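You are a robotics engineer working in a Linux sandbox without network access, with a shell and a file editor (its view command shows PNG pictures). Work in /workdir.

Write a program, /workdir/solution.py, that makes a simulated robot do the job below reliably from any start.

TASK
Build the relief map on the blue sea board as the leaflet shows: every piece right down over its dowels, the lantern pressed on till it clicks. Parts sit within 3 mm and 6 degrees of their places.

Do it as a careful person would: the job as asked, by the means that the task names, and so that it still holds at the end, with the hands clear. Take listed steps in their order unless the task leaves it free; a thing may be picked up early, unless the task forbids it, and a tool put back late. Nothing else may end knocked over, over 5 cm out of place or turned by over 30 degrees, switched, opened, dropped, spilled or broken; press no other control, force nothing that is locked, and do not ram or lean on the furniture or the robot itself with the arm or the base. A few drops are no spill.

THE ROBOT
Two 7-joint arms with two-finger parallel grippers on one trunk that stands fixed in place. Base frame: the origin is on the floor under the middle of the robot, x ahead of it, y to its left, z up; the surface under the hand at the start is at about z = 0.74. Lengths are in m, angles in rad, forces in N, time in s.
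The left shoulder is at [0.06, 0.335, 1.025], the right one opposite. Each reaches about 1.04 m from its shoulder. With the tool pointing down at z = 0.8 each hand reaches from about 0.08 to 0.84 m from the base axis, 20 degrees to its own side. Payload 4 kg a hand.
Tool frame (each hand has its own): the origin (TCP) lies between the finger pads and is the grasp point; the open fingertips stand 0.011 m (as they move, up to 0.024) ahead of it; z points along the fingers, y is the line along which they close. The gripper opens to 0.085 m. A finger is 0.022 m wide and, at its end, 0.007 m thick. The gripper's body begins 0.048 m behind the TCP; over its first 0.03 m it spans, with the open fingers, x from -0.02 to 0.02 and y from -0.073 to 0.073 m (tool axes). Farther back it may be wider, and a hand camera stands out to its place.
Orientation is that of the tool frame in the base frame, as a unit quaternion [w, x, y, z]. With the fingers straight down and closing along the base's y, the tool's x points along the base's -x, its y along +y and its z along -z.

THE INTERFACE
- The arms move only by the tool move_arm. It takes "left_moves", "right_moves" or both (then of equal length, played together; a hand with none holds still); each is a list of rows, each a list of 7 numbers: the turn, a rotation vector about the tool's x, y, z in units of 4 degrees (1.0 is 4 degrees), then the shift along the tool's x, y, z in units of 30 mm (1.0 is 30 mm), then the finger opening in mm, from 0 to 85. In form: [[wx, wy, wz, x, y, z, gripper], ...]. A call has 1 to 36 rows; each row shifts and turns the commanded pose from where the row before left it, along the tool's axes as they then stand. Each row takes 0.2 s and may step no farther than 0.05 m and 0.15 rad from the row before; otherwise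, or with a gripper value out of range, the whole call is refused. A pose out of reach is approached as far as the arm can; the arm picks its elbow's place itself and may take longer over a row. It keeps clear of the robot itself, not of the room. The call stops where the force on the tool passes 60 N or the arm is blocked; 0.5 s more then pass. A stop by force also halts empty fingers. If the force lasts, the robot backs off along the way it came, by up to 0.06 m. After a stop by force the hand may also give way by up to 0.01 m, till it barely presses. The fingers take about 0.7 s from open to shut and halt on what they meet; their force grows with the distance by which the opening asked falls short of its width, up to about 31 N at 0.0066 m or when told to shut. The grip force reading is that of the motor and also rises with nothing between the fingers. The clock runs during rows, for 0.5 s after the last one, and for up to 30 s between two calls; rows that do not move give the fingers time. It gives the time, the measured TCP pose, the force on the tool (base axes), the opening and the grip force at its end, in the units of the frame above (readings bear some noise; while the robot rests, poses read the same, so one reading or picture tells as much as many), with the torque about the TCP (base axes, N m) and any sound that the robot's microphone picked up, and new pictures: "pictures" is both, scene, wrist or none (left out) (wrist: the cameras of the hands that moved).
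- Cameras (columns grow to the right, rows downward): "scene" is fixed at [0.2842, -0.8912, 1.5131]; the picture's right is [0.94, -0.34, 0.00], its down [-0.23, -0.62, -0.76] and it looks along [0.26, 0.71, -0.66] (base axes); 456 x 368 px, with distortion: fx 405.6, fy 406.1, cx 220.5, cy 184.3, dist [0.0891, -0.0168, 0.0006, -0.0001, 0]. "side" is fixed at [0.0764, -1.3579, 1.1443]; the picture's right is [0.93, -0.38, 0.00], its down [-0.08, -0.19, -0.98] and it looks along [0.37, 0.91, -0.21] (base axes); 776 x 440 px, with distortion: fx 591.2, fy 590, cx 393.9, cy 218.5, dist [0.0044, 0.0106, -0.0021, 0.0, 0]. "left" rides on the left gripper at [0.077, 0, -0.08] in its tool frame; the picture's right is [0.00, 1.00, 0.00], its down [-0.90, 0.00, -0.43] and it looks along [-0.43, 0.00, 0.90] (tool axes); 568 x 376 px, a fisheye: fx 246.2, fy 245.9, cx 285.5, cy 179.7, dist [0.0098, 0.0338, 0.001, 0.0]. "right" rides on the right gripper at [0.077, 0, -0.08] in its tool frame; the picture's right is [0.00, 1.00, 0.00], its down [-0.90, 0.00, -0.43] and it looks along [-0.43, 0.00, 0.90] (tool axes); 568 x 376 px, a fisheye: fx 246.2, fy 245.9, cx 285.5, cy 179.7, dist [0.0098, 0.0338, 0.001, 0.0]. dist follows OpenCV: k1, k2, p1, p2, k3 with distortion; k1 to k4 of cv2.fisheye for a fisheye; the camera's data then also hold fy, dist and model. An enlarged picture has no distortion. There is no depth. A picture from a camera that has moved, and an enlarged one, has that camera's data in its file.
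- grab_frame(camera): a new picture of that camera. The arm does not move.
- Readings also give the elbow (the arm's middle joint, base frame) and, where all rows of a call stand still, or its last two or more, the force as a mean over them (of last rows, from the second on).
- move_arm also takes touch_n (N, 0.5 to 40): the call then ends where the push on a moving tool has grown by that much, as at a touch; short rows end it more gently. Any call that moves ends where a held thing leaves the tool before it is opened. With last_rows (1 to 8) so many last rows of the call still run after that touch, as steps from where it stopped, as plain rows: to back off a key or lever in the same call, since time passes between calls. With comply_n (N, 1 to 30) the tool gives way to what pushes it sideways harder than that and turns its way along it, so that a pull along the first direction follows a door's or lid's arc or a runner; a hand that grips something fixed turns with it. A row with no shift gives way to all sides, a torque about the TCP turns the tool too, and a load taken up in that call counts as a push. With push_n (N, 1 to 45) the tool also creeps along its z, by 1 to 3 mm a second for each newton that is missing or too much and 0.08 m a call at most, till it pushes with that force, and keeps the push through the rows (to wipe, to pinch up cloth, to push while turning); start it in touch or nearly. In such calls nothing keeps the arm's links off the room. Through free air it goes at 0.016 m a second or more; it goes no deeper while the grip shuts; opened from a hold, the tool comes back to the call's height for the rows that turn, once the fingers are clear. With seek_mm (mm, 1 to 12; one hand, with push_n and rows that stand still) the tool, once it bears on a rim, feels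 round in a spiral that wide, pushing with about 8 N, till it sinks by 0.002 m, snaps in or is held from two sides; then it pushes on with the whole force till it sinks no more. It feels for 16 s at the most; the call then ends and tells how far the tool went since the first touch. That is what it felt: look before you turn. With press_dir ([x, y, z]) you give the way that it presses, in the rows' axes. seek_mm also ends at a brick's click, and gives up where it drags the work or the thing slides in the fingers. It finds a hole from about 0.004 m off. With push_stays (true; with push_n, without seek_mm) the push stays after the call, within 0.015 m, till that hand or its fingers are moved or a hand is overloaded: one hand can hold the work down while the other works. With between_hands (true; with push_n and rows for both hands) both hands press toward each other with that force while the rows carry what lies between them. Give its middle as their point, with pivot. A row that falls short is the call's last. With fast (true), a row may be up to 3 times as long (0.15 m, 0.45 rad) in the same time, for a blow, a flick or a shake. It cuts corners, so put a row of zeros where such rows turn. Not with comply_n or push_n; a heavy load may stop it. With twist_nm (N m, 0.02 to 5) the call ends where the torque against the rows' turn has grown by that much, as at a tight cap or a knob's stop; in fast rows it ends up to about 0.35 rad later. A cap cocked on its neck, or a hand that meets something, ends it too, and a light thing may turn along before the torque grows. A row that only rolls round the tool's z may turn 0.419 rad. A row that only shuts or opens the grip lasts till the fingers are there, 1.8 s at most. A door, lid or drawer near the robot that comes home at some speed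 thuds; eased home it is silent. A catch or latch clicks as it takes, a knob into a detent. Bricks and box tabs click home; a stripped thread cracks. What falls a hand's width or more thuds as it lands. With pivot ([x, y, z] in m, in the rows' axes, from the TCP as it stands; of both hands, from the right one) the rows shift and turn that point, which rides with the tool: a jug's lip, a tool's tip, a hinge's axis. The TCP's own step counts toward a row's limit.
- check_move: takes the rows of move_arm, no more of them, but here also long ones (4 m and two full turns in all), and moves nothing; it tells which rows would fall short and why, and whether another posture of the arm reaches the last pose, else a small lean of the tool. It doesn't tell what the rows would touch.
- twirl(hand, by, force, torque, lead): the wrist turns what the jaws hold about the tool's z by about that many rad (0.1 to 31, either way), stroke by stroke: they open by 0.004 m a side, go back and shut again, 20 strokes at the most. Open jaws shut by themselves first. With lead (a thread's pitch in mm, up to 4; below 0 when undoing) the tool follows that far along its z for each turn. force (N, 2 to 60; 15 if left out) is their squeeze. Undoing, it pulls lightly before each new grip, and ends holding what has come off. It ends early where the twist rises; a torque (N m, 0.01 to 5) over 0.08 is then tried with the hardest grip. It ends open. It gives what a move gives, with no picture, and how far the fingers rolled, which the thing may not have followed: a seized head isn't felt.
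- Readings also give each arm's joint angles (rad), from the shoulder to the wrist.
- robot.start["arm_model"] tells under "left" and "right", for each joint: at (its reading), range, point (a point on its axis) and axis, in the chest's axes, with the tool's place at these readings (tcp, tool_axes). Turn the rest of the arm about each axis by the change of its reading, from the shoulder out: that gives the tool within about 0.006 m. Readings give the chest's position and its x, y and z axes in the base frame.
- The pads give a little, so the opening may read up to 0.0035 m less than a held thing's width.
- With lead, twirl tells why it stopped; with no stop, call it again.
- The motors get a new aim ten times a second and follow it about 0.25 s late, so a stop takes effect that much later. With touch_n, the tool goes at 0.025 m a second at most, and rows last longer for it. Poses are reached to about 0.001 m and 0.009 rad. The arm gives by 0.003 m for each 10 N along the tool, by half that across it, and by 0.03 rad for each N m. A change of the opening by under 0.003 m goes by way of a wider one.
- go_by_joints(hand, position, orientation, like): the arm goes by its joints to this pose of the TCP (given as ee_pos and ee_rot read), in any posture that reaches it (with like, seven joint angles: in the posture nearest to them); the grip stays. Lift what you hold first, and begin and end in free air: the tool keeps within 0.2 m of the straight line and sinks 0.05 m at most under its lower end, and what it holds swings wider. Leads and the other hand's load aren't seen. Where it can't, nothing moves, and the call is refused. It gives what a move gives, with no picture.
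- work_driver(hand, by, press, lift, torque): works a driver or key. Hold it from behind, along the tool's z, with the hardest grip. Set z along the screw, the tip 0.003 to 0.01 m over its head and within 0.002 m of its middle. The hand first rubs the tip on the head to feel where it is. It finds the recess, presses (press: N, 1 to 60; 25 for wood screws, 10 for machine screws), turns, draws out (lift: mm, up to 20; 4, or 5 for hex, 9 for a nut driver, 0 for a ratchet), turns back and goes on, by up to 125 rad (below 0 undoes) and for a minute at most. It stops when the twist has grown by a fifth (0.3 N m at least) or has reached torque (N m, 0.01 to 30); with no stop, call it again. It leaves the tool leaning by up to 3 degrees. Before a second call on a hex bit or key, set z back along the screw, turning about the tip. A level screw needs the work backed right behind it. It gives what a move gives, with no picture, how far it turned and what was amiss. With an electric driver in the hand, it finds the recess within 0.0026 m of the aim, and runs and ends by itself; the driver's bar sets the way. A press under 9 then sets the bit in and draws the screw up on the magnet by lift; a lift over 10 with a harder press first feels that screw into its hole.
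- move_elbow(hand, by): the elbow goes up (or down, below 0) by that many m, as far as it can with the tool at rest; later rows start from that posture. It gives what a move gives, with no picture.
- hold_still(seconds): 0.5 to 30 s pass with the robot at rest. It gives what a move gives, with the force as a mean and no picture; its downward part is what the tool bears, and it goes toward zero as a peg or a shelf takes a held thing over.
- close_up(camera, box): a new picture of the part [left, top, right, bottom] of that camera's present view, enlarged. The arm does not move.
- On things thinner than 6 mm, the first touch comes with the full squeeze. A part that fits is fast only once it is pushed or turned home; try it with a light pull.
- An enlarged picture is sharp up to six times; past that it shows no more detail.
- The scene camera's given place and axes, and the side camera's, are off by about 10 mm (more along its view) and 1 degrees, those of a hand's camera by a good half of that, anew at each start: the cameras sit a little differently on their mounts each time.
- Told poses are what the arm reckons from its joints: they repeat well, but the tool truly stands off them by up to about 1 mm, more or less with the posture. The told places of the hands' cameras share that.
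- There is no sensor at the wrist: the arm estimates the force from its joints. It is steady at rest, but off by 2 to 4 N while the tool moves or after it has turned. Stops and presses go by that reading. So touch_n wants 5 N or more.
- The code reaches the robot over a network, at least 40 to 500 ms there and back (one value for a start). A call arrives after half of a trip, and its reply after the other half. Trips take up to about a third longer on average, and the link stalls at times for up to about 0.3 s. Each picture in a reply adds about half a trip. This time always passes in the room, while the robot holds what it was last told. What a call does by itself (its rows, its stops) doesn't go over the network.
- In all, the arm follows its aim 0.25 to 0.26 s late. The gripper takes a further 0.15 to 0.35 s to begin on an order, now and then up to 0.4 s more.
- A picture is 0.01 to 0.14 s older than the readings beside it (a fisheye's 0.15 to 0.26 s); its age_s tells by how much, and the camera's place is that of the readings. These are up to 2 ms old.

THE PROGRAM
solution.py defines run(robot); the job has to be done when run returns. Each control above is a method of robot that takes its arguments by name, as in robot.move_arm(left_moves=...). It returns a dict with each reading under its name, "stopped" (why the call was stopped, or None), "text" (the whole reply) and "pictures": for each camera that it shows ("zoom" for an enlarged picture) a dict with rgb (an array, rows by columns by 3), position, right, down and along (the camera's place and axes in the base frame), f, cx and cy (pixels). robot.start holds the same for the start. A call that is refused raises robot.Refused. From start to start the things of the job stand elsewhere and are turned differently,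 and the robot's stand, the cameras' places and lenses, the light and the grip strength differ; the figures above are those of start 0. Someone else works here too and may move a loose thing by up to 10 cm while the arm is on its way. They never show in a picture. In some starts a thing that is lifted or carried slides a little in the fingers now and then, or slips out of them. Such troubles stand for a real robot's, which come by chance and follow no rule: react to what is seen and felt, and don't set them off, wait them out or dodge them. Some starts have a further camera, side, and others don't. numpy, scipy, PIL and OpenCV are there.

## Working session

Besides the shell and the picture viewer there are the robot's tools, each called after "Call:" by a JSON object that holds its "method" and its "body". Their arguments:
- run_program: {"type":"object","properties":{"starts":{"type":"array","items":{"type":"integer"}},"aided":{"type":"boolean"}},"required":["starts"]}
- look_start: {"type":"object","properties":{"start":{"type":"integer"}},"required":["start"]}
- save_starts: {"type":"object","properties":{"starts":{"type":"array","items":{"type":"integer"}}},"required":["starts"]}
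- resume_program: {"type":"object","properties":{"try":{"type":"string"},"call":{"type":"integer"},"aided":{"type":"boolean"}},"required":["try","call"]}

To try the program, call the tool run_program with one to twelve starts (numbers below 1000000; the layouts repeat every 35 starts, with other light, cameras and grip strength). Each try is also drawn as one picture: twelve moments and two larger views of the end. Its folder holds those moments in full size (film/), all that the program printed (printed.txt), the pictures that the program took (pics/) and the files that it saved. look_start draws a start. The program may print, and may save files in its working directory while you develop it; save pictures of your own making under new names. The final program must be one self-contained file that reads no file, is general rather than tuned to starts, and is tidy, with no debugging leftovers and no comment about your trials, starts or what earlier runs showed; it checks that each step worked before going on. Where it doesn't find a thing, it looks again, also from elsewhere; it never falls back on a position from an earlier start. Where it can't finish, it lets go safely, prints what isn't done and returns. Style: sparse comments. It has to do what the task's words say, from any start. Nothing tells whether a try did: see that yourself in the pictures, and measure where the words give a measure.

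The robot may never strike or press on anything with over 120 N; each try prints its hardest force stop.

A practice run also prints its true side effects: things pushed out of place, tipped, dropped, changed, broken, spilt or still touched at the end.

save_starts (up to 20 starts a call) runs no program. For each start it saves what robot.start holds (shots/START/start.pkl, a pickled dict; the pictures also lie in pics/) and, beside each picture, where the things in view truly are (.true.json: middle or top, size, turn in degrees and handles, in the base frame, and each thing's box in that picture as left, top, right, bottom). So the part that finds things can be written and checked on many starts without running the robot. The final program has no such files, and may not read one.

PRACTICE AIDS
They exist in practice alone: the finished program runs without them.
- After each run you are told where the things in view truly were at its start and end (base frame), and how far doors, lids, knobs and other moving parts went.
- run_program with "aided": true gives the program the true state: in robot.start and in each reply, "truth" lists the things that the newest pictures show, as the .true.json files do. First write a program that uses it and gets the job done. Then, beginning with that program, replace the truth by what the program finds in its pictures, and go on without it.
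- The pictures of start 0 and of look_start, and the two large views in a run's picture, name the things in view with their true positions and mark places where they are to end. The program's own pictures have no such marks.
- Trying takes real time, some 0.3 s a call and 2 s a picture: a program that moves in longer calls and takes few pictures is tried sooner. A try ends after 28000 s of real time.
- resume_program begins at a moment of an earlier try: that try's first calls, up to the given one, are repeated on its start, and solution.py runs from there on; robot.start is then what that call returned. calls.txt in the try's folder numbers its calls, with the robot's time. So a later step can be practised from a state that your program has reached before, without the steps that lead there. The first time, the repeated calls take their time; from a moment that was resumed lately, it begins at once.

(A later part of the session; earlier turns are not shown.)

View /workdir/v/b.png

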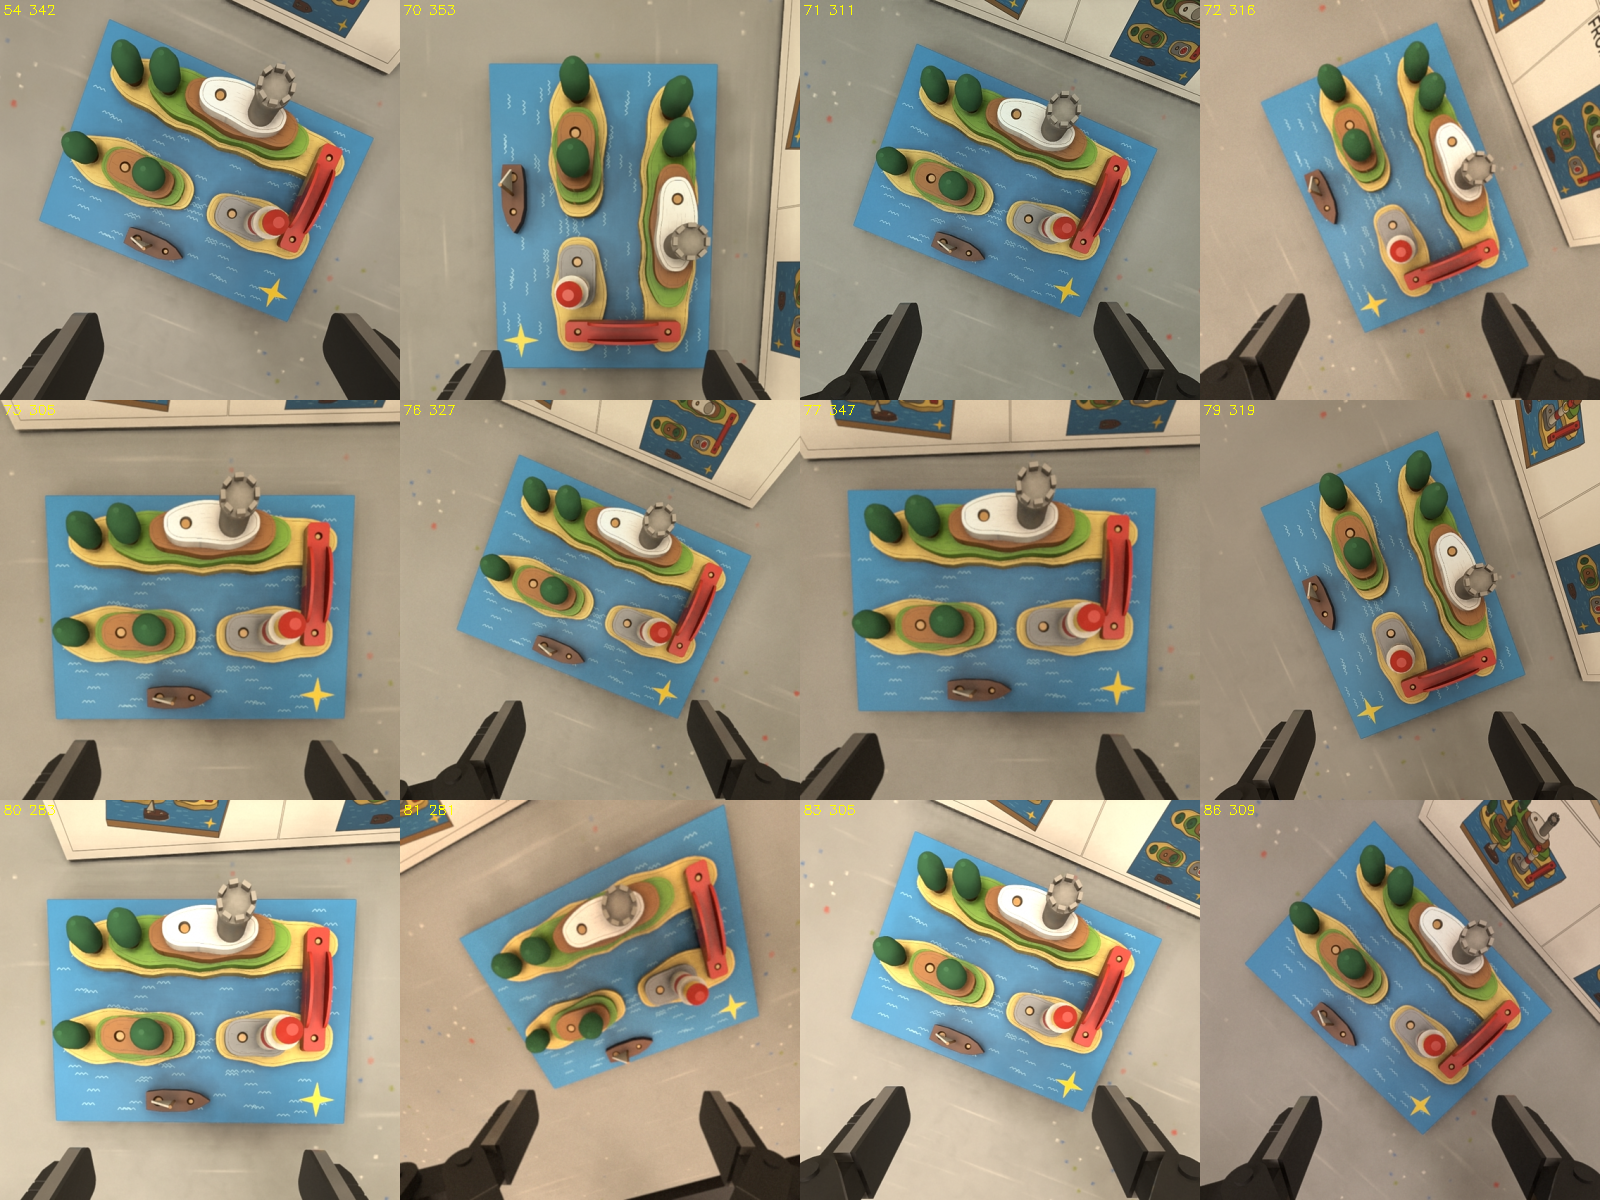

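View /workdir/v/a.png

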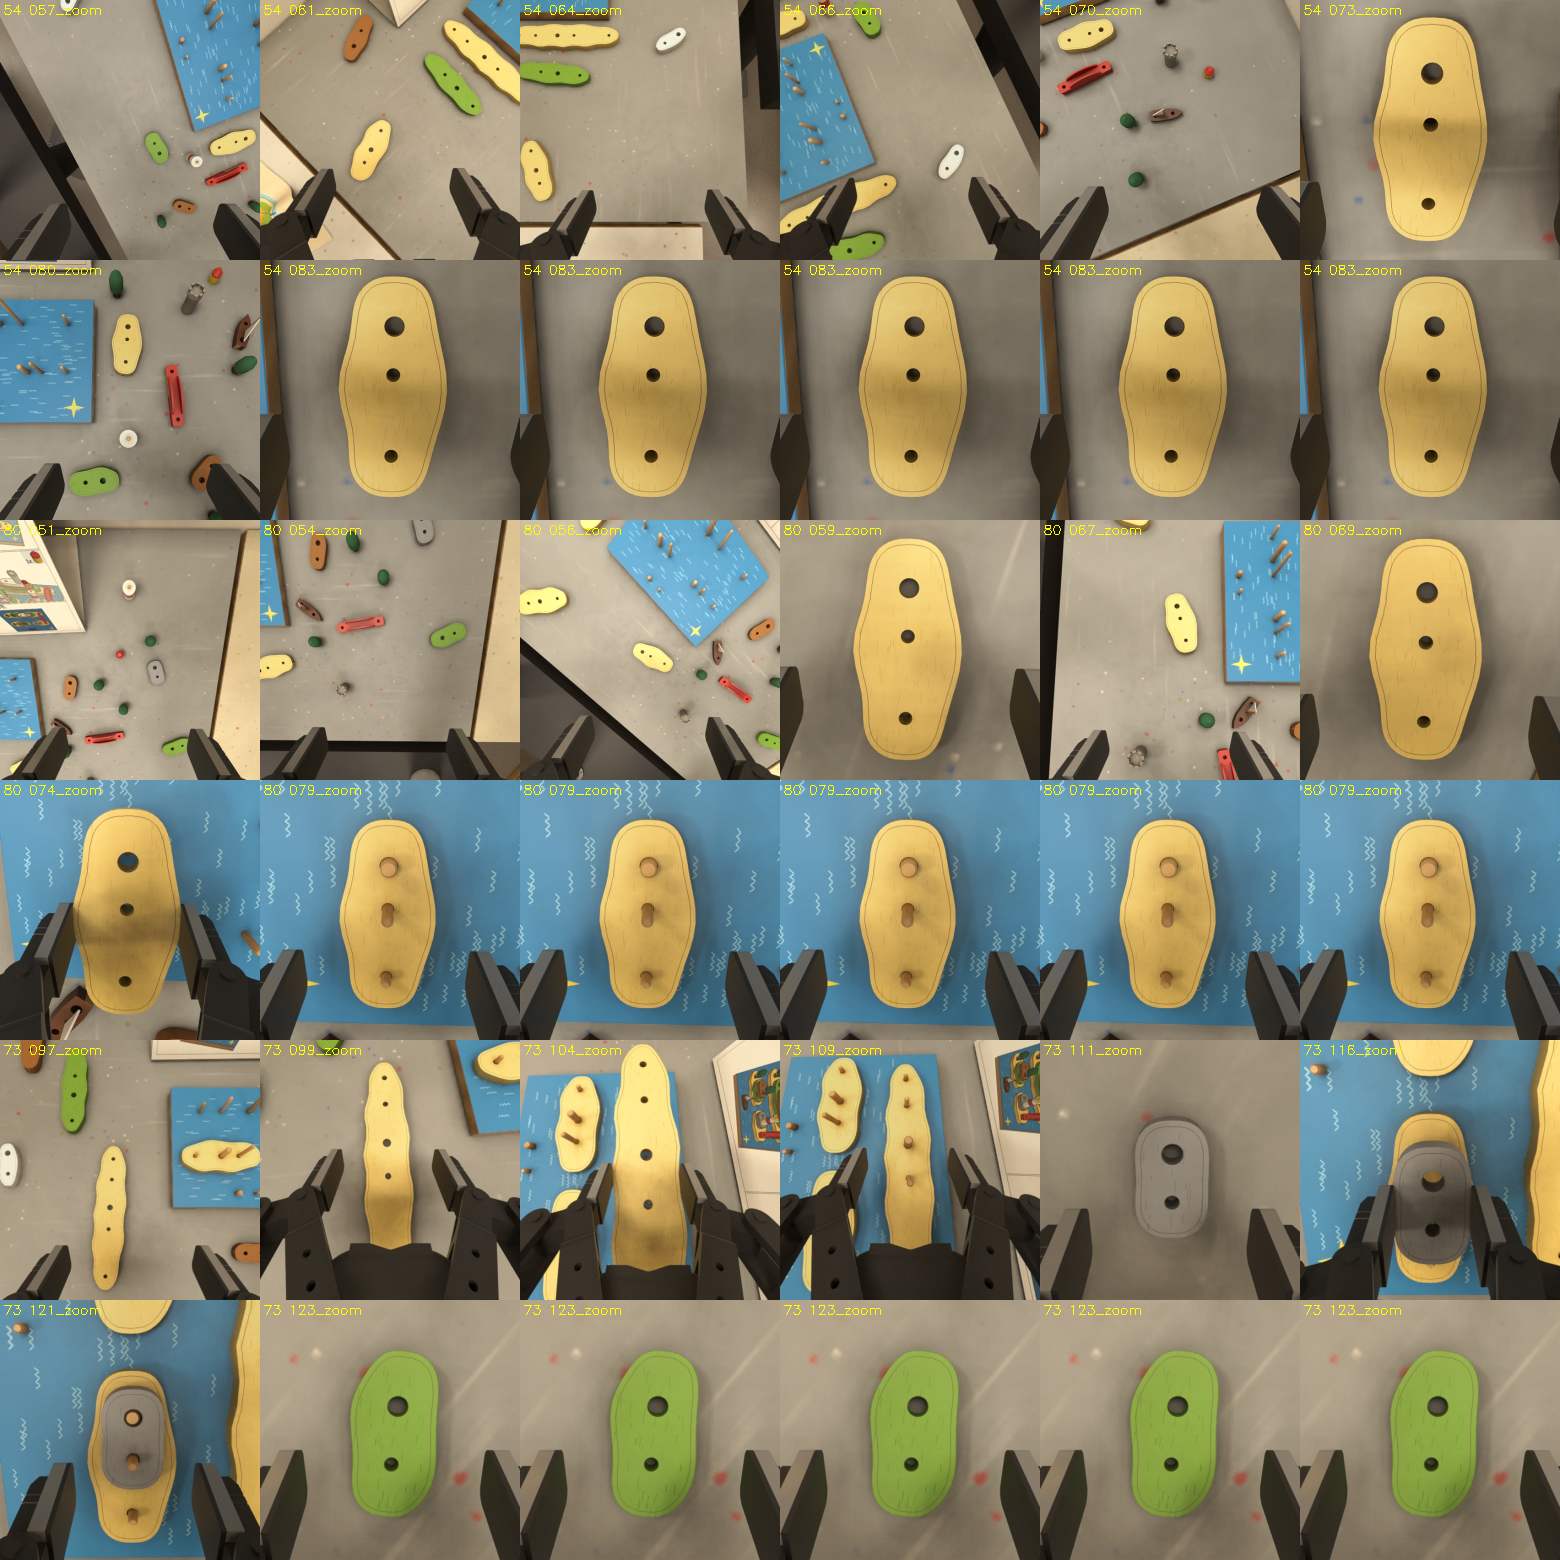

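Call:
{"method": "run_program", "body": {"starts": [105018,105021,105022,105023,105024,105025,105027,105028,105029,105030,105031,105032]}}

```text
start 105018: the program ran to its end; ended at 701 s after 270 calls; force stops 0; side effects: none; picture: runs/025_start105018/film.png
truly, at the start (base frame, m): long beach layer middle [0.623, 0.401, 0.746], turned 178.0 degrees; middle beach layer middle [0.705, 0.641, 0.746], turned 71.0 degrees; short beach layer middle [0.593, -0.098, 0.746], turned -115.0 degrees; long grass layer middle [0.441, 0.532, 0.746], turned -162.0 degrees; short grass layer middle [0.465, -0.079, 0.746], turned -87.0 degrees; rock layer middle [0.715, -0.105, 0.746], turned 152.0 degrees; long hill layer middle [0.828, 0.508, 0.746], turned 114.0 degrees; short hill layer middle [0.806, -0.185, 0.746], turned 82.0 degrees; snow layer middle [0.593, 0.616, 0.746], turned 2.0 degrees; model tree middle [0.425, -0.329, 0.762], turned 117.0 degrees; model tree middle [0.552, -0.259, 0.762], turned 133.0 degrees; model tree middle [0.653, -0.373, 0.762], turned 157.0 degrees; model tree middle [0.581, -0.353, 0.762], turned 62.0 degrees; castle tower middle [0.63, -0.289, 0.761], turned -65.0 degrees; model lighthouse middle [0.76, -0.283, 0.768], turned -49.0 degrees; model bridge middle [0.901, -0.15, 0.751], turned -86.0 degrees
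truly, at the end (base frame, m): long beach layer middle [0.679, 0.167, 0.766], turned -90.0 degrees; middle beach layer middle [0.593, 0.239, 0.766], turned -90.0 degrees; short beach layer middle [0.593, 0.098, 0.766], turned -90.0 degrees; long grass layer middle [0.679, 0.17, 0.778], turned -90.0 degrees; short grass layer middle [0.593, 0.225, 0.778], turned -90.0 degrees; rock layer middle [0.593, 0.116, 0.778], turned -90.0 degrees; long hill layer middle [0.679, 0.16, 0.79], turned -90.0 degrees; short hill layer middle [0.593, 0.224, 0.79], turned -90.0 degrees; snow layer middle [0.68, 0.161, 0.802], turned -90.0 degrees; model tree middle [0.679, 0.269, 0.794], turned 132.0 degrees; model tree middle [0.679, 0.232, 0.806], turned -113.0 degrees; model tree middle [0.593, 0.283, 0.794], turned 172.0 degrees; model tree middle [0.593, 0.21, 0.818], turned 152.0 degrees; castle tower middle [0.679, 0.144, 0.829], turned -65.0 degrees; model lighthouse middle [0.594, 0.106, 0.812], turned -20.0 degrees; model bridge middle [0.637, 0.064, 0.783], turned 180.0 degrees
Trying again: the short beach slipped out.
Trying again: the short grass slipped out.
The relief map is built.

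start 105021: the program ran to its end; ended at 687 s after 236 calls; force stops 0; side effects: none; picture: runs/025_start105021/film.png
truly, at the start (base frame, m): long beach layer middle [0.643, 0.282, 0.746], turned 176.0 degrees; middle beach layer middle [0.628, 0.558, 0.746], turned 28.0 degrees; short beach layer middle [0.44, -0.474, 0.746], turned -14.0 degrees; long grass layer middle [0.745, 0.384, 0.746], turned -10.0 degrees; short grass layer middle [0.604, -0.369, 0.746], turned 77.0 degrees; rock layer middle [0.701, -0.219, 0.746], turned 175.0 degrees; long hill layer middle [0.778, 0.513, 0.746], turned -132.0 degrees; short hill layer middle [0.72, -0.324, 0.746], turned 45.0 degrees; snow layer middle [0.403, 0.39, 0.746], turned -13.0 degrees; model tree middle [0.5, -0.283, 0.762], turned -139.0 degrees; model tree middle [0.81, -0.2, 0.762], turned -19.0 degrees; model tree middle [0.395, -0.055, 0.762], turned -8.0 degrees; model tree middle [0.824, -0.397, 0.762], turned 51.0 degrees; castle tower middle [0.568, -0.218, 0.761], turned 154.0 degrees; model lighthouse middle [0.636, -0.125, 0.768], turned 159.0 degrees; model bridge middle [0.798, -0.144, 0.751], turned 10.0 degrees
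truly, at the end (base frame, m): long beach layer middle [0.679, 0.067, 0.766], turned -90.0 degrees; middle beach layer middle [0.593, 0.14, 0.766], turned -90.0 degrees; short beach layer middle [0.593, -0.002, 0.766], turned -90.0 degrees; long grass layer middle [0.679, 0.07, 0.778], turned -90.0 degrees; short grass layer middle [0.593, 0.126, 0.778], turned -90.0 degrees; rock layer middle [0.593, 0.016, 0.778], turned -90.0 degrees; long hill layer middle [0.679, 0.059, 0.79], turned -90.0 degrees; short hill layer middle [0.593, 0.125, 0.79], turned -90.0 degrees; snow layer middle [0.679, 0.061, 0.802], turned -90.0 degrees; model tree middle [0.679, 0.131, 0.806], turned -34.0 degrees; model tree middle [0.593, 0.184, 0.794], turned 27.0 degrees; model tree middle [0.679, 0.169, 0.794], turned 23.0 degrees; model tree middle [0.593, 0.111, 0.818], turned 97.0 degrees; castle tower middle [0.679, 0.043, 0.829], turned 168.0 degrees; model lighthouse middle [0.593, 0.006, 0.812], turned 178.0 degrees; model bridge middle [0.636, -0.036, 0.783], turned -1.0 degrees
The relief map is built.

start 105022: the program ran to its end; ended at 1383 s after 481 calls; force stops 0; side effects: none; picture: runs/025_start105022/film.png
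truly, at the start (base frame, m): long beach layer middle [0.678, 0.331, 0.746], turned 176.0 degrees; middle beach layer middle [0.431, 0.505, 0.746], turned 21.0 degrees; short beach layer middle [0.601, -0.142, 0.746], turned 92.0 degrees; long grass layer middle [0.727, 0.42, 0.746], turned 0.0 degrees; short grass layer middle [0.494, 0.195, 0.746], turned -158.0 degrees; rock layer middle [0.728, -0.102, 0.746], turned -75.0 degrees; long hill layer middle [0.683, 0.561, 0.746], turned 67.0 degrees; short hill layer middle [0.673, -0.375, 0.746], turned 84.0 degrees; snow layer middle [0.392, 0.28, 0.746], turned -127.0 degrees; model tree middle [0.586, -0.253, 0.762], turned -104.0 degrees; model tree middle [0.822, -0.242, 0.762], turned -112.0 degrees; model tree middle [0.362, -0.25, 0.762], turned 49.0 degrees; model tree middle [0.663, -0.082, 0.762], turned -8.0 degrees; castle tower middle [0.944, -0.17, 0.761], turned -117.0 degrees; model lighthouse middle [0.731, -0.458, 0.768], turned -59.0 degrees; model bridge middle [0.742, -0.221, 0.751], turned -85.0 degrees
truly, at the end (base frame, m): long beach layer middle [0.729, 0.118, 0.766], turned -90.0 degrees; middle beach layer middle [0.644, 0.19, 0.766], turned -90.0 degrees; short beach layer middle [0.643, 0.048, 0.766], turned -90.0 degrees; long grass layer middle [0.729, 0.119, 0.778], turned -90.0 degrees; short grass layer middle [0.642, 0.175, 0.778], turned -90.0 degrees; rock layer middle [0.643, 0.067, 0.778], turned -90.0 degrees; long hill layer middle [0.729, 0.109, 0.79], turned -90.0 degrees; short hill layer middle [0.643, 0.174, 0.79], turned -90.0 degrees; snow layer middle [0.73, 0.11, 0.802], turned -90.0 degrees; model tree middle [0.643, 0.234, 0.794], turned -129.0 degrees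; model tree middle [0.644, 0.161, 0.818], turned -73.0 degrees; model tree middle [0.729, 0.219, 0.794], turned 108.0 degrees; model tree middle [0.729, 0.181, 0.806], turned -46.0 degrees; castle tower middle [0.729, 0.094, 0.829], turned 156.0 degrees; model lighthouse middle [0.643, 0.056, 0.812], turned -1.0 degrees; model bridge middle [0.686, 0.014, 0.783], turned -180.0 degrees
Trying again: the tower needs a closer look.
Trying again: the tower is not to be seen.
Trying again: the tower is not to be seen.
Trying again: the tower is not to be seen.
The relief map is built.

start 105023: the program ran to its end; ended at 620 s after 239 calls; force stops 0; side effects: none; picture: runs/025_start105023/film.png
truly, at the start (base frame, m): long beach layer middle [0.522, 0.288, 0.746], turned 180.0 degrees; middle beach layer middle [0.494, 0.468, 0.746], turned -89.0 degrees; short beach layer middle [0.387, -0.021, 0.746], turned -60.0 degrees; long grass layer middle [0.772, 0.336, 0.746], turned 11.0 degrees; short grass layer middle [0.556, -0.196, 0.746], turned -37.0 degrees; rock layer middle [0.588, -0.384, 0.746], turned 42.0 degrees; long hill layer middle [0.692, 0.515, 0.746], turned -102.0 degrees; short hill layer middle [0.68, -0.141, 0.746], turned -6.0 degrees; snow layer middle [0.368, 0.121, 0.746], turned -155.0 degrees; model tree middle [0.667, -0.283, 0.762], turned -70.0 degrees; model tree middle [0.77, -0.207, 0.762], turned 169.0 degrees; model tree middle [0.744, -0.385, 0.762], turned 113.0 degrees; model tree middle [0.757, -0.128, 0.762], turned -178.0 degrees; castle tower middle [0.458, -0.225, 0.761], turned -5.0 degrees; model lighthouse middle [0.537, -0.119, 0.768], turned 132.0 degrees; model bridge middle [0.803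, -0.276, 0.751], turned -13.0 degrees
truly, at the end (base frame, m): long beach layer middle [0.679, 0.068, 0.766], turned -90.0 degrees; middle beach layer middle [0.593, 0.14, 0.766], turned -90.0 degrees; short beach layer middle [0.593, -0.002, 0.766], turned -90.0 degrees; long grass layer middle [0.679, 0.069, 0.778], turned -90.0 degrees; short grass layer middle [0.593, 0.126, 0.778], turned -90.0 degrees; rock layer middle [0.593, 0.017, 0.778], turned -90.0 degrees; long hill layer middle [0.679, 0.06, 0.79], turned -90.0 degrees; short hill layer middle [0.594, 0.124, 0.79], turned -90.0 degrees; snow layer middle [0.679, 0.061, 0.802], turned -90.0 degrees; model tree middle [0.679, 0.131, 0.806], turned -35.0 degrees; model tree middle [0.594, 0.111, 0.818], turned -167.0 degrees; model tree middle [0.593, 0.183, 0.794], turned 149.0 degrees; model tree middle [0.679, 0.17, 0.794], turned 134.0 degrees; castle tower middle [0.68, 0.044, 0.829], turned 25.0 degrees; model lighthouse middle [0.594, 0.005, 0.812], turned 148.0 degrees; model bridge middle [0.636, -0.036, 0.783], turned 0.0 degrees
The relief map is built.

start 105024: the program ran to its end; ended at 920 s after 364 calls; force stops 0; side effects: none; picture: runs/025_start105024/film.png
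truly, at the start (base frame, m): long beach layer middle [0.675, 0.332, 0.746], turned -177.0 degrees; middle beach layer middle [0.622, 0.552, 0.746], turned -155.0 degrees; short beach layer middle [0.849, -0.161, 0.746], turned 15.0 degrees; long grass layer middle [0.793, 0.435, 0.746], turned -2.0 degrees; short grass layer middle [0.64, -0.12, 0.746], turned -88.0 degrees; rock layer middle [0.673, -0.299, 0.746], turned 26.0 degrees; long hill layer middle [0.848, 0.563, 0.746], turned 64.0 degrees; short hill layer middle [0.486, 0.143, 0.746], turned -104.0 degrees; snow layer middle [0.432, 0.289, 0.746], turned -19.0 degrees; model tree middle [0.661, -0.235, 0.762], turned 57.0 degrees; model tree middle [0.419, -0.304, 0.762], turned 60.0 degrees; model tree middle [0.504, -0.045, 0.762], turned -88.0 degrees; model tree middle [0.554, -0.41, 0.762], turned -138.0 degrees; castle tower middle [0.825, -0.356, 0.761], turned 103.0 degrees; model lighthouse middle [0.715, -0.123, 0.768], turned 149.0 degrees; model bridge middle [0.906, -0.328, 0.751], turned 74.0 degrees
truly, at the end (base frame, m): long beach layer middle [0.729, 0.117, 0.766], turned -90.0 degrees; middle beach layer middle [0.643, 0.189, 0.766], turned -90.0 degrees; short beach layer middle [0.643, 0.048, 0.766], turned -90.0 degrees; long grass layer middle [0.729, 0.12, 0.778], turned -90.0 degrees; short grass layer middle [0.643, 0.175, 0.778], turned -90.0 degrees; rock layer middle [0.643, 0.066, 0.778], turned -90.0 degrees; long hill layer middle [0.729, 0.109, 0.79], turned -90.0 degrees; short hill layer middle [0.644, 0.175, 0.79], turned -90.0 degrees; snow layer middle [0.73, 0.111, 0.802], turned -90.0 degrees; model tree middle [0.643, 0.233, 0.794], turned 34.0 degrees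; model tree middle [0.729, 0.181, 0.806], turned 43.0 degrees; model tree middle [0.729, 0.22, 0.794], turned -64.0 degrees; model tree middle [0.643, 0.161, 0.818], turned -45.0 degrees; castle tower middle [0.729, 0.094, 0.829], turned -86.0 degrees; model lighthouse middle [0.644, 0.056, 0.812], turned 169.0 degrees; model bridge middle [0.686, 0.014, 0.783], turned 0.0 degrees
Trying again: the boat slipped out.
Trying again: the tower slipped out.
The relief map is built.

start 105025: the program ran to its end; ended at 708 s after 278 calls; force stops 0; side effects: none; picture: runs/025_start105025/film.png
truly, at the start (base frame, m): long beach layer middle [0.716, 0.387, 0.746], turned 178.0 degrees; middle beach layer middle [0.469, 0.599, 0.746], turned -11.0 degrees; short beach layer middle [0.579, -0.057, 0.746], turned 158.0 degrees; long grass layer middle [0.719, 0.469, 0.746], turned -176.0 degrees; short grass layer middle [0.633, -0.359, 0.746], turned 160.0 degrees; rock layer middle [0.441, -0.309, 0.746], turned 20.0 degrees; long hill layer middle [0.757, 0.591, 0.746], turned -84.0 degrees; short hill layer middle [0.844, -0.321, 0.746], turned 156.0 degrees; snow layer middle [0.392, 0.165, 0.746], turned -172.0 degrees; model tree middle [0.706, -0.244, 0.762], turned 124.0 degrees; model tree middle [0.758, -0.226, 0.762], turned 172.0 degrees; model tree middle [0.415, -0.213, 0.762], turned -153.0 degrees; model tree middle [0.7, -0.018, 0.762], turned 69.0 degrees; castle tower middle [0.414, -0.073, 0.761], turned -132.0 degrees; model lighthouse middle [0.562, -0.263, 0.768], turned -106.0 degrees; model bridge middle [0.393, 0.063, 0.751], turned 66.0 degrees
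truly, at the end (base frame, m): long beach layer middle [0.679, 0.167, 0.766], turned -90.0 degrees; middle beach layer middle [0.594, 0.24, 0.766], turned -90.0 degrees; short beach layer middle [0.593, 0.097, 0.766], turned -91.0 degrees; long grass layer middle [0.679, 0.169, 0.778], turned -90.0 degrees; short grass layer middle [0.593, 0.225, 0.778], turned -90.0 degrees; rock layer middle [0.592, 0.116, 0.778], turned -90.0 degrees; long hill layer middle [0.679, 0.159, 0.79], turned -90.0 degrees; short hill layer middle [0.593, 0.225, 0.79], turned -90.0 degrees; snow layer middle [0.68, 0.161, 0.802], turned -90.0 degrees; model tree middle [0.593, 0.284, 0.794], turned 137.0 degrees; model tree middle [0.593, 0.21, 0.818], turned -147.0 degrees; model tree middle [0.679, 0.269, 0.794], turned -100.0 degrees; model tree middle [0.679, 0.231, 0.806], turned 42.0 degrees; castle tower middle [0.679, 0.144, 0.829], turned -107.0 degrees; model lighthouse middle [0.593, 0.105, 0.812], turned -79.0 degrees; model bridge middle [0.636, 0.063, 0.783], turned -180.0 degrees
Trying again: the short beach has been moved.
Trying again: the short beach slipped out.
Trying again: the short grass slipped out.
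The relief map is built.

start 105027: the program ran to its end; ended at 654 s after 246 calls; force stops 0; side effects: none; picture: runs/025_start105027/film.png
truly, at the start (base frame, m): long beach layer middle [0.602, 0.221, 0.746], turned -177.0 degrees; middle beach layer middle [0.571, 0.483, 0.746], turned 9.0 degrees; short beach layer middle [0.577, -0.211, 0.746], turned 173.0 degrees; long grass layer middle [0.73, 0.353, 0.746], turned 14.0 degrees; short grass layer middle [0.409, -0.06, 0.746], turned 9.0 degrees; rock layer middle [0.901, -0.342, 0.746], turned -18.0 degrees; long hill layer middle [0.841, 0.506, 0.746], turned -134.0 degrees; short hill layer middle [0.761, -0.307, 0.746], turned 158.0 degrees; snow layer middle [0.397, 0.181, 0.746], turned 63.0 degrees; model tree middle [0.435, -0.123, 0.762], turned -55.0 degrees; model tree middle [0.531, -0.532, 0.762], turned 114.0 degrees; model tree middle [0.656, -0.443, 0.762], turned -120.0 degrees; model tree middle [0.712, -0.366, 0.762], turned -75.0 degrees; castle tower middle [0.544, -0.399, 0.761], turned -83.0 degrees; model lighthouse middle [0.386, -0.363, 0.768], turned -13.0 degrees; model bridge middle [0.625, -0.292, 0.751], turned -171.0 degrees
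truly, at the end (base frame, m): long beach layer middle [0.679, 0.018, 0.766], turned -90.0 degrees; middle beach layer middle [0.593, 0.09, 0.766], turned -90.0 degrees; short beach layer middle [0.593, -0.053, 0.766], turned -90.0 degrees; long grass layer middle [0.679, 0.02, 0.778], turned -90.0 degrees; short grass layer middle [0.593, 0.075, 0.778], turned -90.0 degrees; rock layer middle [0.593, -0.034, 0.778], turned -90.0 degrees; long hill layer middle [0.679, 0.009, 0.79], turned -90.0 degrees; short hill layer middle [0.593, 0.074, 0.79], turned -90.0 degrees; snow layer middle [0.68, 0.011, 0.802], turned -90.0 degrees; model tree middle [0.68, 0.119, 0.794], turned -27.0 degrees; model tree middle [0.593, 0.061, 0.818], turned 174.0 degrees; model tree middle [0.593, 0.134, 0.794], turned -72.0 degrees; model tree middle [0.68, 0.082, 0.806], turned -41.0 degrees; castle tower middle [0.68, -0.006, 0.829], turned -53.0 degrees; model lighthouse middle [0.593, -0.045, 0.812], turned 15.0 degrees; model bridge middle [0.636, -0.086, 0.783], turned 180.0 degrees
The relief map is built.

start 105028: the program ran to its end; ended at 685 s after 259 calls; force stops 0; side effects: none; picture: runs/025_start105028/film.png
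truly, at the start (base frame, m): long beach layer middle [0.642, 0.269, 0.746], turned 179.0 degrees; middle beach layer middle [0.526, 0.576, 0.746], turned 5.0 degrees; short beach layer middle [0.399, 0.058, 0.746], turned 124.0 degrees; long grass layer middle [0.74, 0.479, 0.746], turned 66.0 degrees; short grass layer middle [0.581, -0.403, 0.746], turned 176.0 degrees; rock layer middle [0.902, -0.193, 0.746], turned -95.0 degrees; long hill layer middle [0.386, 0.218, 0.746], turned 91.0 degrees; short hill layer middle [0.643, -0.306, 0.746], turned 76.0 degrees; snow layer middle [0.633, 0.374, 0.746], turned 101.0 degrees; model tree middle [0.768, -0.198, 0.762], turned -172.0 degrees; model tree middle [0.624, -0.492, 0.762], turned 148.0 degrees; model tree middle [0.74, -0.242, 0.762], turned -89.0 degrees; model tree middle [0.457, -0.117, 0.762], turned -82.0 degrees; castle tower middle [0.628, -0.197, 0.761], turned -169.0 degrees; model lighthouse middle [0.526, -0.125, 0.768], turned 137.0 degrees; model bridge middle [0.698, -0.128, 0.751], turned -17.0 degrees
truly, at the end (base frame, m): long beach layer middle [0.679, 0.068, 0.766], turned -90.0 degrees; middle beach layer middle [0.594, 0.14, 0.766], turned -90.0 degrees; short beach layer middle [0.593, -0.002, 0.766], turned -90.0 degrees; long grass layer middle [0.679, 0.069, 0.778], turned -90.0 degrees; short grass layer middle [0.593, 0.125, 0.778], turned -90.0 degrees; rock layer middle [0.593, 0.016, 0.778], turned -90.0 degrees; long hill layer middle [0.679, 0.059, 0.79], turned -90.0 degrees; short hill layer middle [0.593, 0.125, 0.79], turned -90.0 degrees; snow layer middle [0.68, 0.061, 0.802], turned -90.0 degrees; model tree middle [0.679, 0.131, 0.806], turned -145.0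 degrees; model tree middle [0.593, 0.184, 0.794], turned -154.0 degrees; model tree middle [0.593, 0.111, 0.818], turned -51.0 degrees; model tree middle [0.679, 0.17, 0.794], turned -48.0 degrees; castle tower middle [0.679, 0.044, 0.829], turned -156.0 degrees; model lighthouse middle [0.594, 0.005, 0.812], turned 150.0 degrees; model bridge middle [0.636, -0.036, 0.783], turned -1.0 degrees
The relief map is built.

start 105029: the program ran to its end; ended at 760 s after 272 calls; force stops 0; side effects: none; picture: runs/025_start105029/film.png
truly, at the start (base frame, m): long beach layer middle [0.64, 0.185, 0.746], turned -178.0 degrees; middle beach layer middle [0.522, 0.409, 0.746], turned 126.0 degrees; short beach layer middle [0.337, -0.424, 0.746], turned 78.0 degrees; long grass layer middle [0.698, 0.286, 0.746], turned -6.0 degrees; short grass layer middle [0.412, -0.061, 0.746], turned 168.0 degrees; rock layer middle [0.346, -0.172, 0.746], turned -18.0 degrees; long hill layer middle [0.757, 0.412, 0.746], turned -161.0 degrees; short hill layer middle [0.737, -0.23, 0.746], turned -1.0 degrees; snow layer middle [0.414, 0.072, 0.746], turned -74.0 degrees; model tree middle [0.766, -0.423, 0.762], turned 65.0 degrees; model tree middle [0.56, -0.279, 0.762], turned -167.0 degrees; model tree middle [0.72, -0.489, 0.762], turned 109.0 degrees; model tree middle [0.694, -0.34, 0.762], turned -33.0 degrees; castle tower middle [0.665, -0.253, 0.761], turned 37.0 degrees; model lighthouse middle [0.726, -0.288, 0.768], turned 159.0 degrees; model bridge middle [0.581, -0.38, 0.751], turned -158.0 degrees
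truly, at the end (base frame, m): long beach layer middle [0.679, -0.033, 0.766], turned -90.0 degrees; middle beach layer middle [0.593, 0.039, 0.766], turned -90.0 degrees; short beach layer middle [0.593, -0.102, 0.766], turned -90.0 degrees; long grass layer middle [0.679, -0.03, 0.778], turned -90.0 degrees; short grass layer middle [0.592, 0.025, 0.778], turned -90.0 degrees; rock layer middle [0.593, -0.084, 0.778], turned -90.0 degrees; long hill layer middle [0.679, -0.041, 0.79], turned -90.0 degrees; short hill layer middle [0.593, 0.025, 0.79], turned -90.0 degrees; snow layer middle [0.679, -0.04, 0.802], turned -90.0 degrees; model tree middle [0.679, 0.07, 0.794], turned 103.0 degrees; model tree middle [0.593, 0.084, 0.794], turned -132.0 degrees; model tree middle [0.593, 0.011, 0.818], turned 162.0 degrees; model tree middle [0.679, 0.032, 0.806], turned -1.0 degrees; castle tower middle [0.679, -0.057, 0.829], turned 60.0 degrees; model lighthouse middle [0.593, -0.094, 0.812], turned 177.0 degrees; model bridge middle [0.636, -0.136, 0.783], turned 180.0 degrees
Trying again: the middle beach has been moved.
Trying again: there is no room round the short hill.
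The relief map is built.

start 105030: the program ran to its end; ended at 668 s after 266 calls; force stops 0; side effects: none; picture: runs/025_start105030/film.png
truly, at the start (base frame, m): long beach layer middle [0.416, 0.218, 0.746], turned 25.0 degrees; middle beach layer middle [0.803, 0.28, 0.746], turned 135.0 degrees; short beach layer middle [0.43, -0.256, 0.746], turned -52.0 degrees; long grass layer middle [0.619, 0.264, 0.746], turned -79.0 degrees; short grass layer middle [0.41, -0.053, 0.746], turned -83.0 degrees; rock layer middle [0.837, -0.459, 0.746], turned -172.0 degrees; long hill layer middle [0.745, 0.429, 0.746], turned 39.0 degrees; short hill layer middle [0.65, -0.232, 0.746], turned 154.0 degrees; snow layer middle [0.458, 0.36, 0.746], turned -21.0 degrees; model tree middle [0.535, -0.456, 0.762], turned 162.0 degrees; model tree middle [0.724, -0.39, 0.762], turned -151.0 degrees; model tree middle [0.609, -0.437, 0.762], turned 47.0 degrees; model tree middle [0.493, -0.394, 0.762], turned -10.0 degrees; castle tower middle [0.559, -0.384, 0.761], turned -39.0 degrees; model lighthouse middle [0.636, -0.377, 0.768], turned 167.0 degrees; model bridge middle [0.566, -0.275, 0.751], turned -83.0 degrees
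truly, at the end (base frame, m): long beach layer middle [0.679, -0.032, 0.766], turned -90.0 degrees; middle beach layer middle [0.593, 0.04, 0.766], turned -90.0 degrees; short beach layer middle [0.593, -0.103, 0.766], turned -90.0 degrees; long grass layer middle [0.679, -0.031, 0.778], turned -90.0 degrees; short grass layer middle [0.592, 0.026, 0.778], turned -91.0 degrees; rock layer middle [0.593, -0.084, 0.778], turned -90.0 degrees; long hill layer middle [0.679, -0.041, 0.79], turned -90.0 degrees; short hill layer middle [0.593, 0.025, 0.79], turned -90.0 degrees; snow layer middle [0.68, -0.039, 0.802], turned -90.0 degrees; model tree middle [0.679, 0.032, 0.806], turned -150.0 degrees; model tree middle [0.68, 0.07, 0.794], turned -114.0 degrees; model tree middle [0.593, 0.084, 0.794], turned 99.0 degrees; model tree middle [0.593, 0.011, 0.818], turned 25.0 degrees; castle tower middle [0.679, -0.056, 0.829], turned -9.0 degrees; model lighthouse middle [0.594, -0.094, 0.812], turned -163.0 degrees; model bridge middle [0.636, -0.136, 0.783], turned 180.0 degrees
Trying again: the middle beach is not where it was.
Trying again: the snow slipped out.
Trying again: the bridge is not where it was.
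The relief map is built.

start 105031: the program ran to its end; ended at 708 s after 255 calls; force stops 0; side effects: none; picture: runs/025_start105031/film.png
truly, at the start (base frame, m): long beach layer middle [0.395, 0.052, 0.746], turned -79.0 degrees; middle beach layer middle [0.541, 0.375, 0.746], turned -115.0 degrees; short beach layer middle [0.442, -0.175, 0.746], turned -178.0 degrees; long grass layer middle [0.711, 0.401, 0.746], turned -176.0 degrees; short grass layer middle [0.577, -0.201, 0.746], turned -103.0 degrees; rock layer middle [0.622, -0.378, 0.746], turned 125.0 degrees; long hill layer middle [0.766, 0.523, 0.746], turned 104.0 degrees; short hill layer middle [0.886, -0.34, 0.746], turned -1.0 degrees; snow layer middle [0.461, 0.506, 0.746], turned -40.0 degrees; model tree middle [0.729, -0.307, 0.762], turned -119.0 degrees; model tree middle [0.67, -0.256, 0.762], turned 99.0 degrees; model tree middle [0.548, -0.339, 0.762], turned -176.0 degrees; model tree middle [0.497, -0.286, 0.762], turned 49.0 degrees; castle tower middle [0.62, -0.498, 0.761], turned -44.0 degrees; model lighthouse middle [0.376, -0.254, 0.768], turned -3.0 degrees; model bridge middle [0.719, -0.179, 0.751], turned 171.0 degrees
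truly, at the end (base frame, m): long beach layer middle [0.679, 0.067, 0.766], turned -90.0 degrees; middle beach layer middle [0.593, 0.139, 0.766], turned -90.0 degrees; short beach layer middle [0.593, -0.002, 0.766], turned -90.0 degrees; long grass layer middle [0.679, 0.069, 0.778], turned -90.0 degrees; short grass layer middle [0.593, 0.126, 0.778], turned -90.0 degrees; rock layer middle [0.593, 0.017, 0.778], turned -90.0 degrees; long hill layer middle [0.679, 0.059, 0.79], turned -90.0 degrees; short hill layer middle [0.593, 0.125, 0.79], turned -90.0 degrees; snow layer middle [0.68, 0.061, 0.802], turned -90.0 degrees; model tree middle [0.593, 0.183, 0.794], turned -79.0 degrees; model tree middle [0.68, 0.132, 0.806], turned 128.0 degrees; model tree middle [0.593, 0.111, 0.818], turned -134.0 degrees; model tree middle [0.679, 0.169, 0.794], turned 43.0 degrees; castle tower middle [0.679, 0.044, 0.829], turned 1.0 degrees; model lighthouse middle [0.593, 0.006, 0.812], turned 23.0 degrees; model bridge middle [0.636, -0.037, 0.783], turned -180.0 degrees
Trying again: the long beach has been moved.
The relief map is built.

start 105032: the program ran to its end; ended at 651 s after 244 calls; force stops 0; side effects: none; picture: runs/025_start105032/film.png
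truly, at the start (base frame, m): long beach layer middle [0.601, 0.233, 0.746], turned -172.0 degrees; middle beach layer middle [0.549, 0.443, 0.746], turned -133.0 degrees; short beach layer middle [0.382, -0.14, 0.746], turned -112.0 degrees; long grass layer middle [0.675, 0.33, 0.746], turned 0.0 degrees; short grass layer middle [0.553, -0.349, 0.746], turned -25.0 degrees; rock layer middle [0.762, -0.385, 0.746], turned 40.0 degrees; long hill layer middle [0.87, 0.327, 0.746], turned -105.0 degrees; short hill layer middle [0.658, -0.346, 0.746], turned -143.0 degrees; snow layer middle [0.383, 0.255, 0.746], turned 29.0 degrees; model tree middle [0.714, -0.275, 0.762], turned -2.0 degrees; model tree middle [0.69, -0.481, 0.762], turned -12.0 degrees; model tree middle [0.619, -0.528, 0.762], turned 7.0 degrees; model tree middle [0.463, -0.151, 0.762], turned 156.0 degrees; castle tower middle [0.573, -0.175, 0.761], turned -103.0 degrees; model lighthouse middle [0.579, -0.473, 0.768], turned 15.0 degrees; model bridge middle [0.708, -0.188, 0.751], turned -21.0 degrees
truly, at the end (base frame, m): long beach layer middle [0.679, 0.018, 0.766], turned -90.0 degrees; middle beach layer middle [0.593, 0.089, 0.766], turned -90.0 degrees; short beach layer middle [0.593, -0.053, 0.766], turned -90.0 degrees; long grass layer middle [0.679, 0.02, 0.778], turned -90.0 degrees; short grass layer middle [0.593, 0.075, 0.778], turned -90.0 degrees; rock layer middle [0.593, -0.034, 0.778], turned -90.0 degrees; long hill layer middle [0.679, 0.01, 0.79], turned -90.0 degrees; short hill layer middle [0.593, 0.075, 0.79], turned -90.0 degrees; snow layer middle [0.679, 0.01, 0.802], turned -90.0 degrees; model tree middle [0.679, 0.082, 0.806], turned 28.0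 degrees; model tree middle [0.593, 0.061, 0.818], turned 34.0 degrees; model tree middle [0.593, 0.133, 0.794], turned 67.0 degrees; model tree middle [0.679, 0.12, 0.794], turned -174.0 degrees; castle tower middle [0.679, -0.007, 0.829], turned -87.0 degrees; model lighthouse middle [0.593, -0.044, 0.812], turned 56.0 degrees; model bridge middle [0.636, -0.086, 0.783], turned 0.0 degrees
The relief map is built.
```

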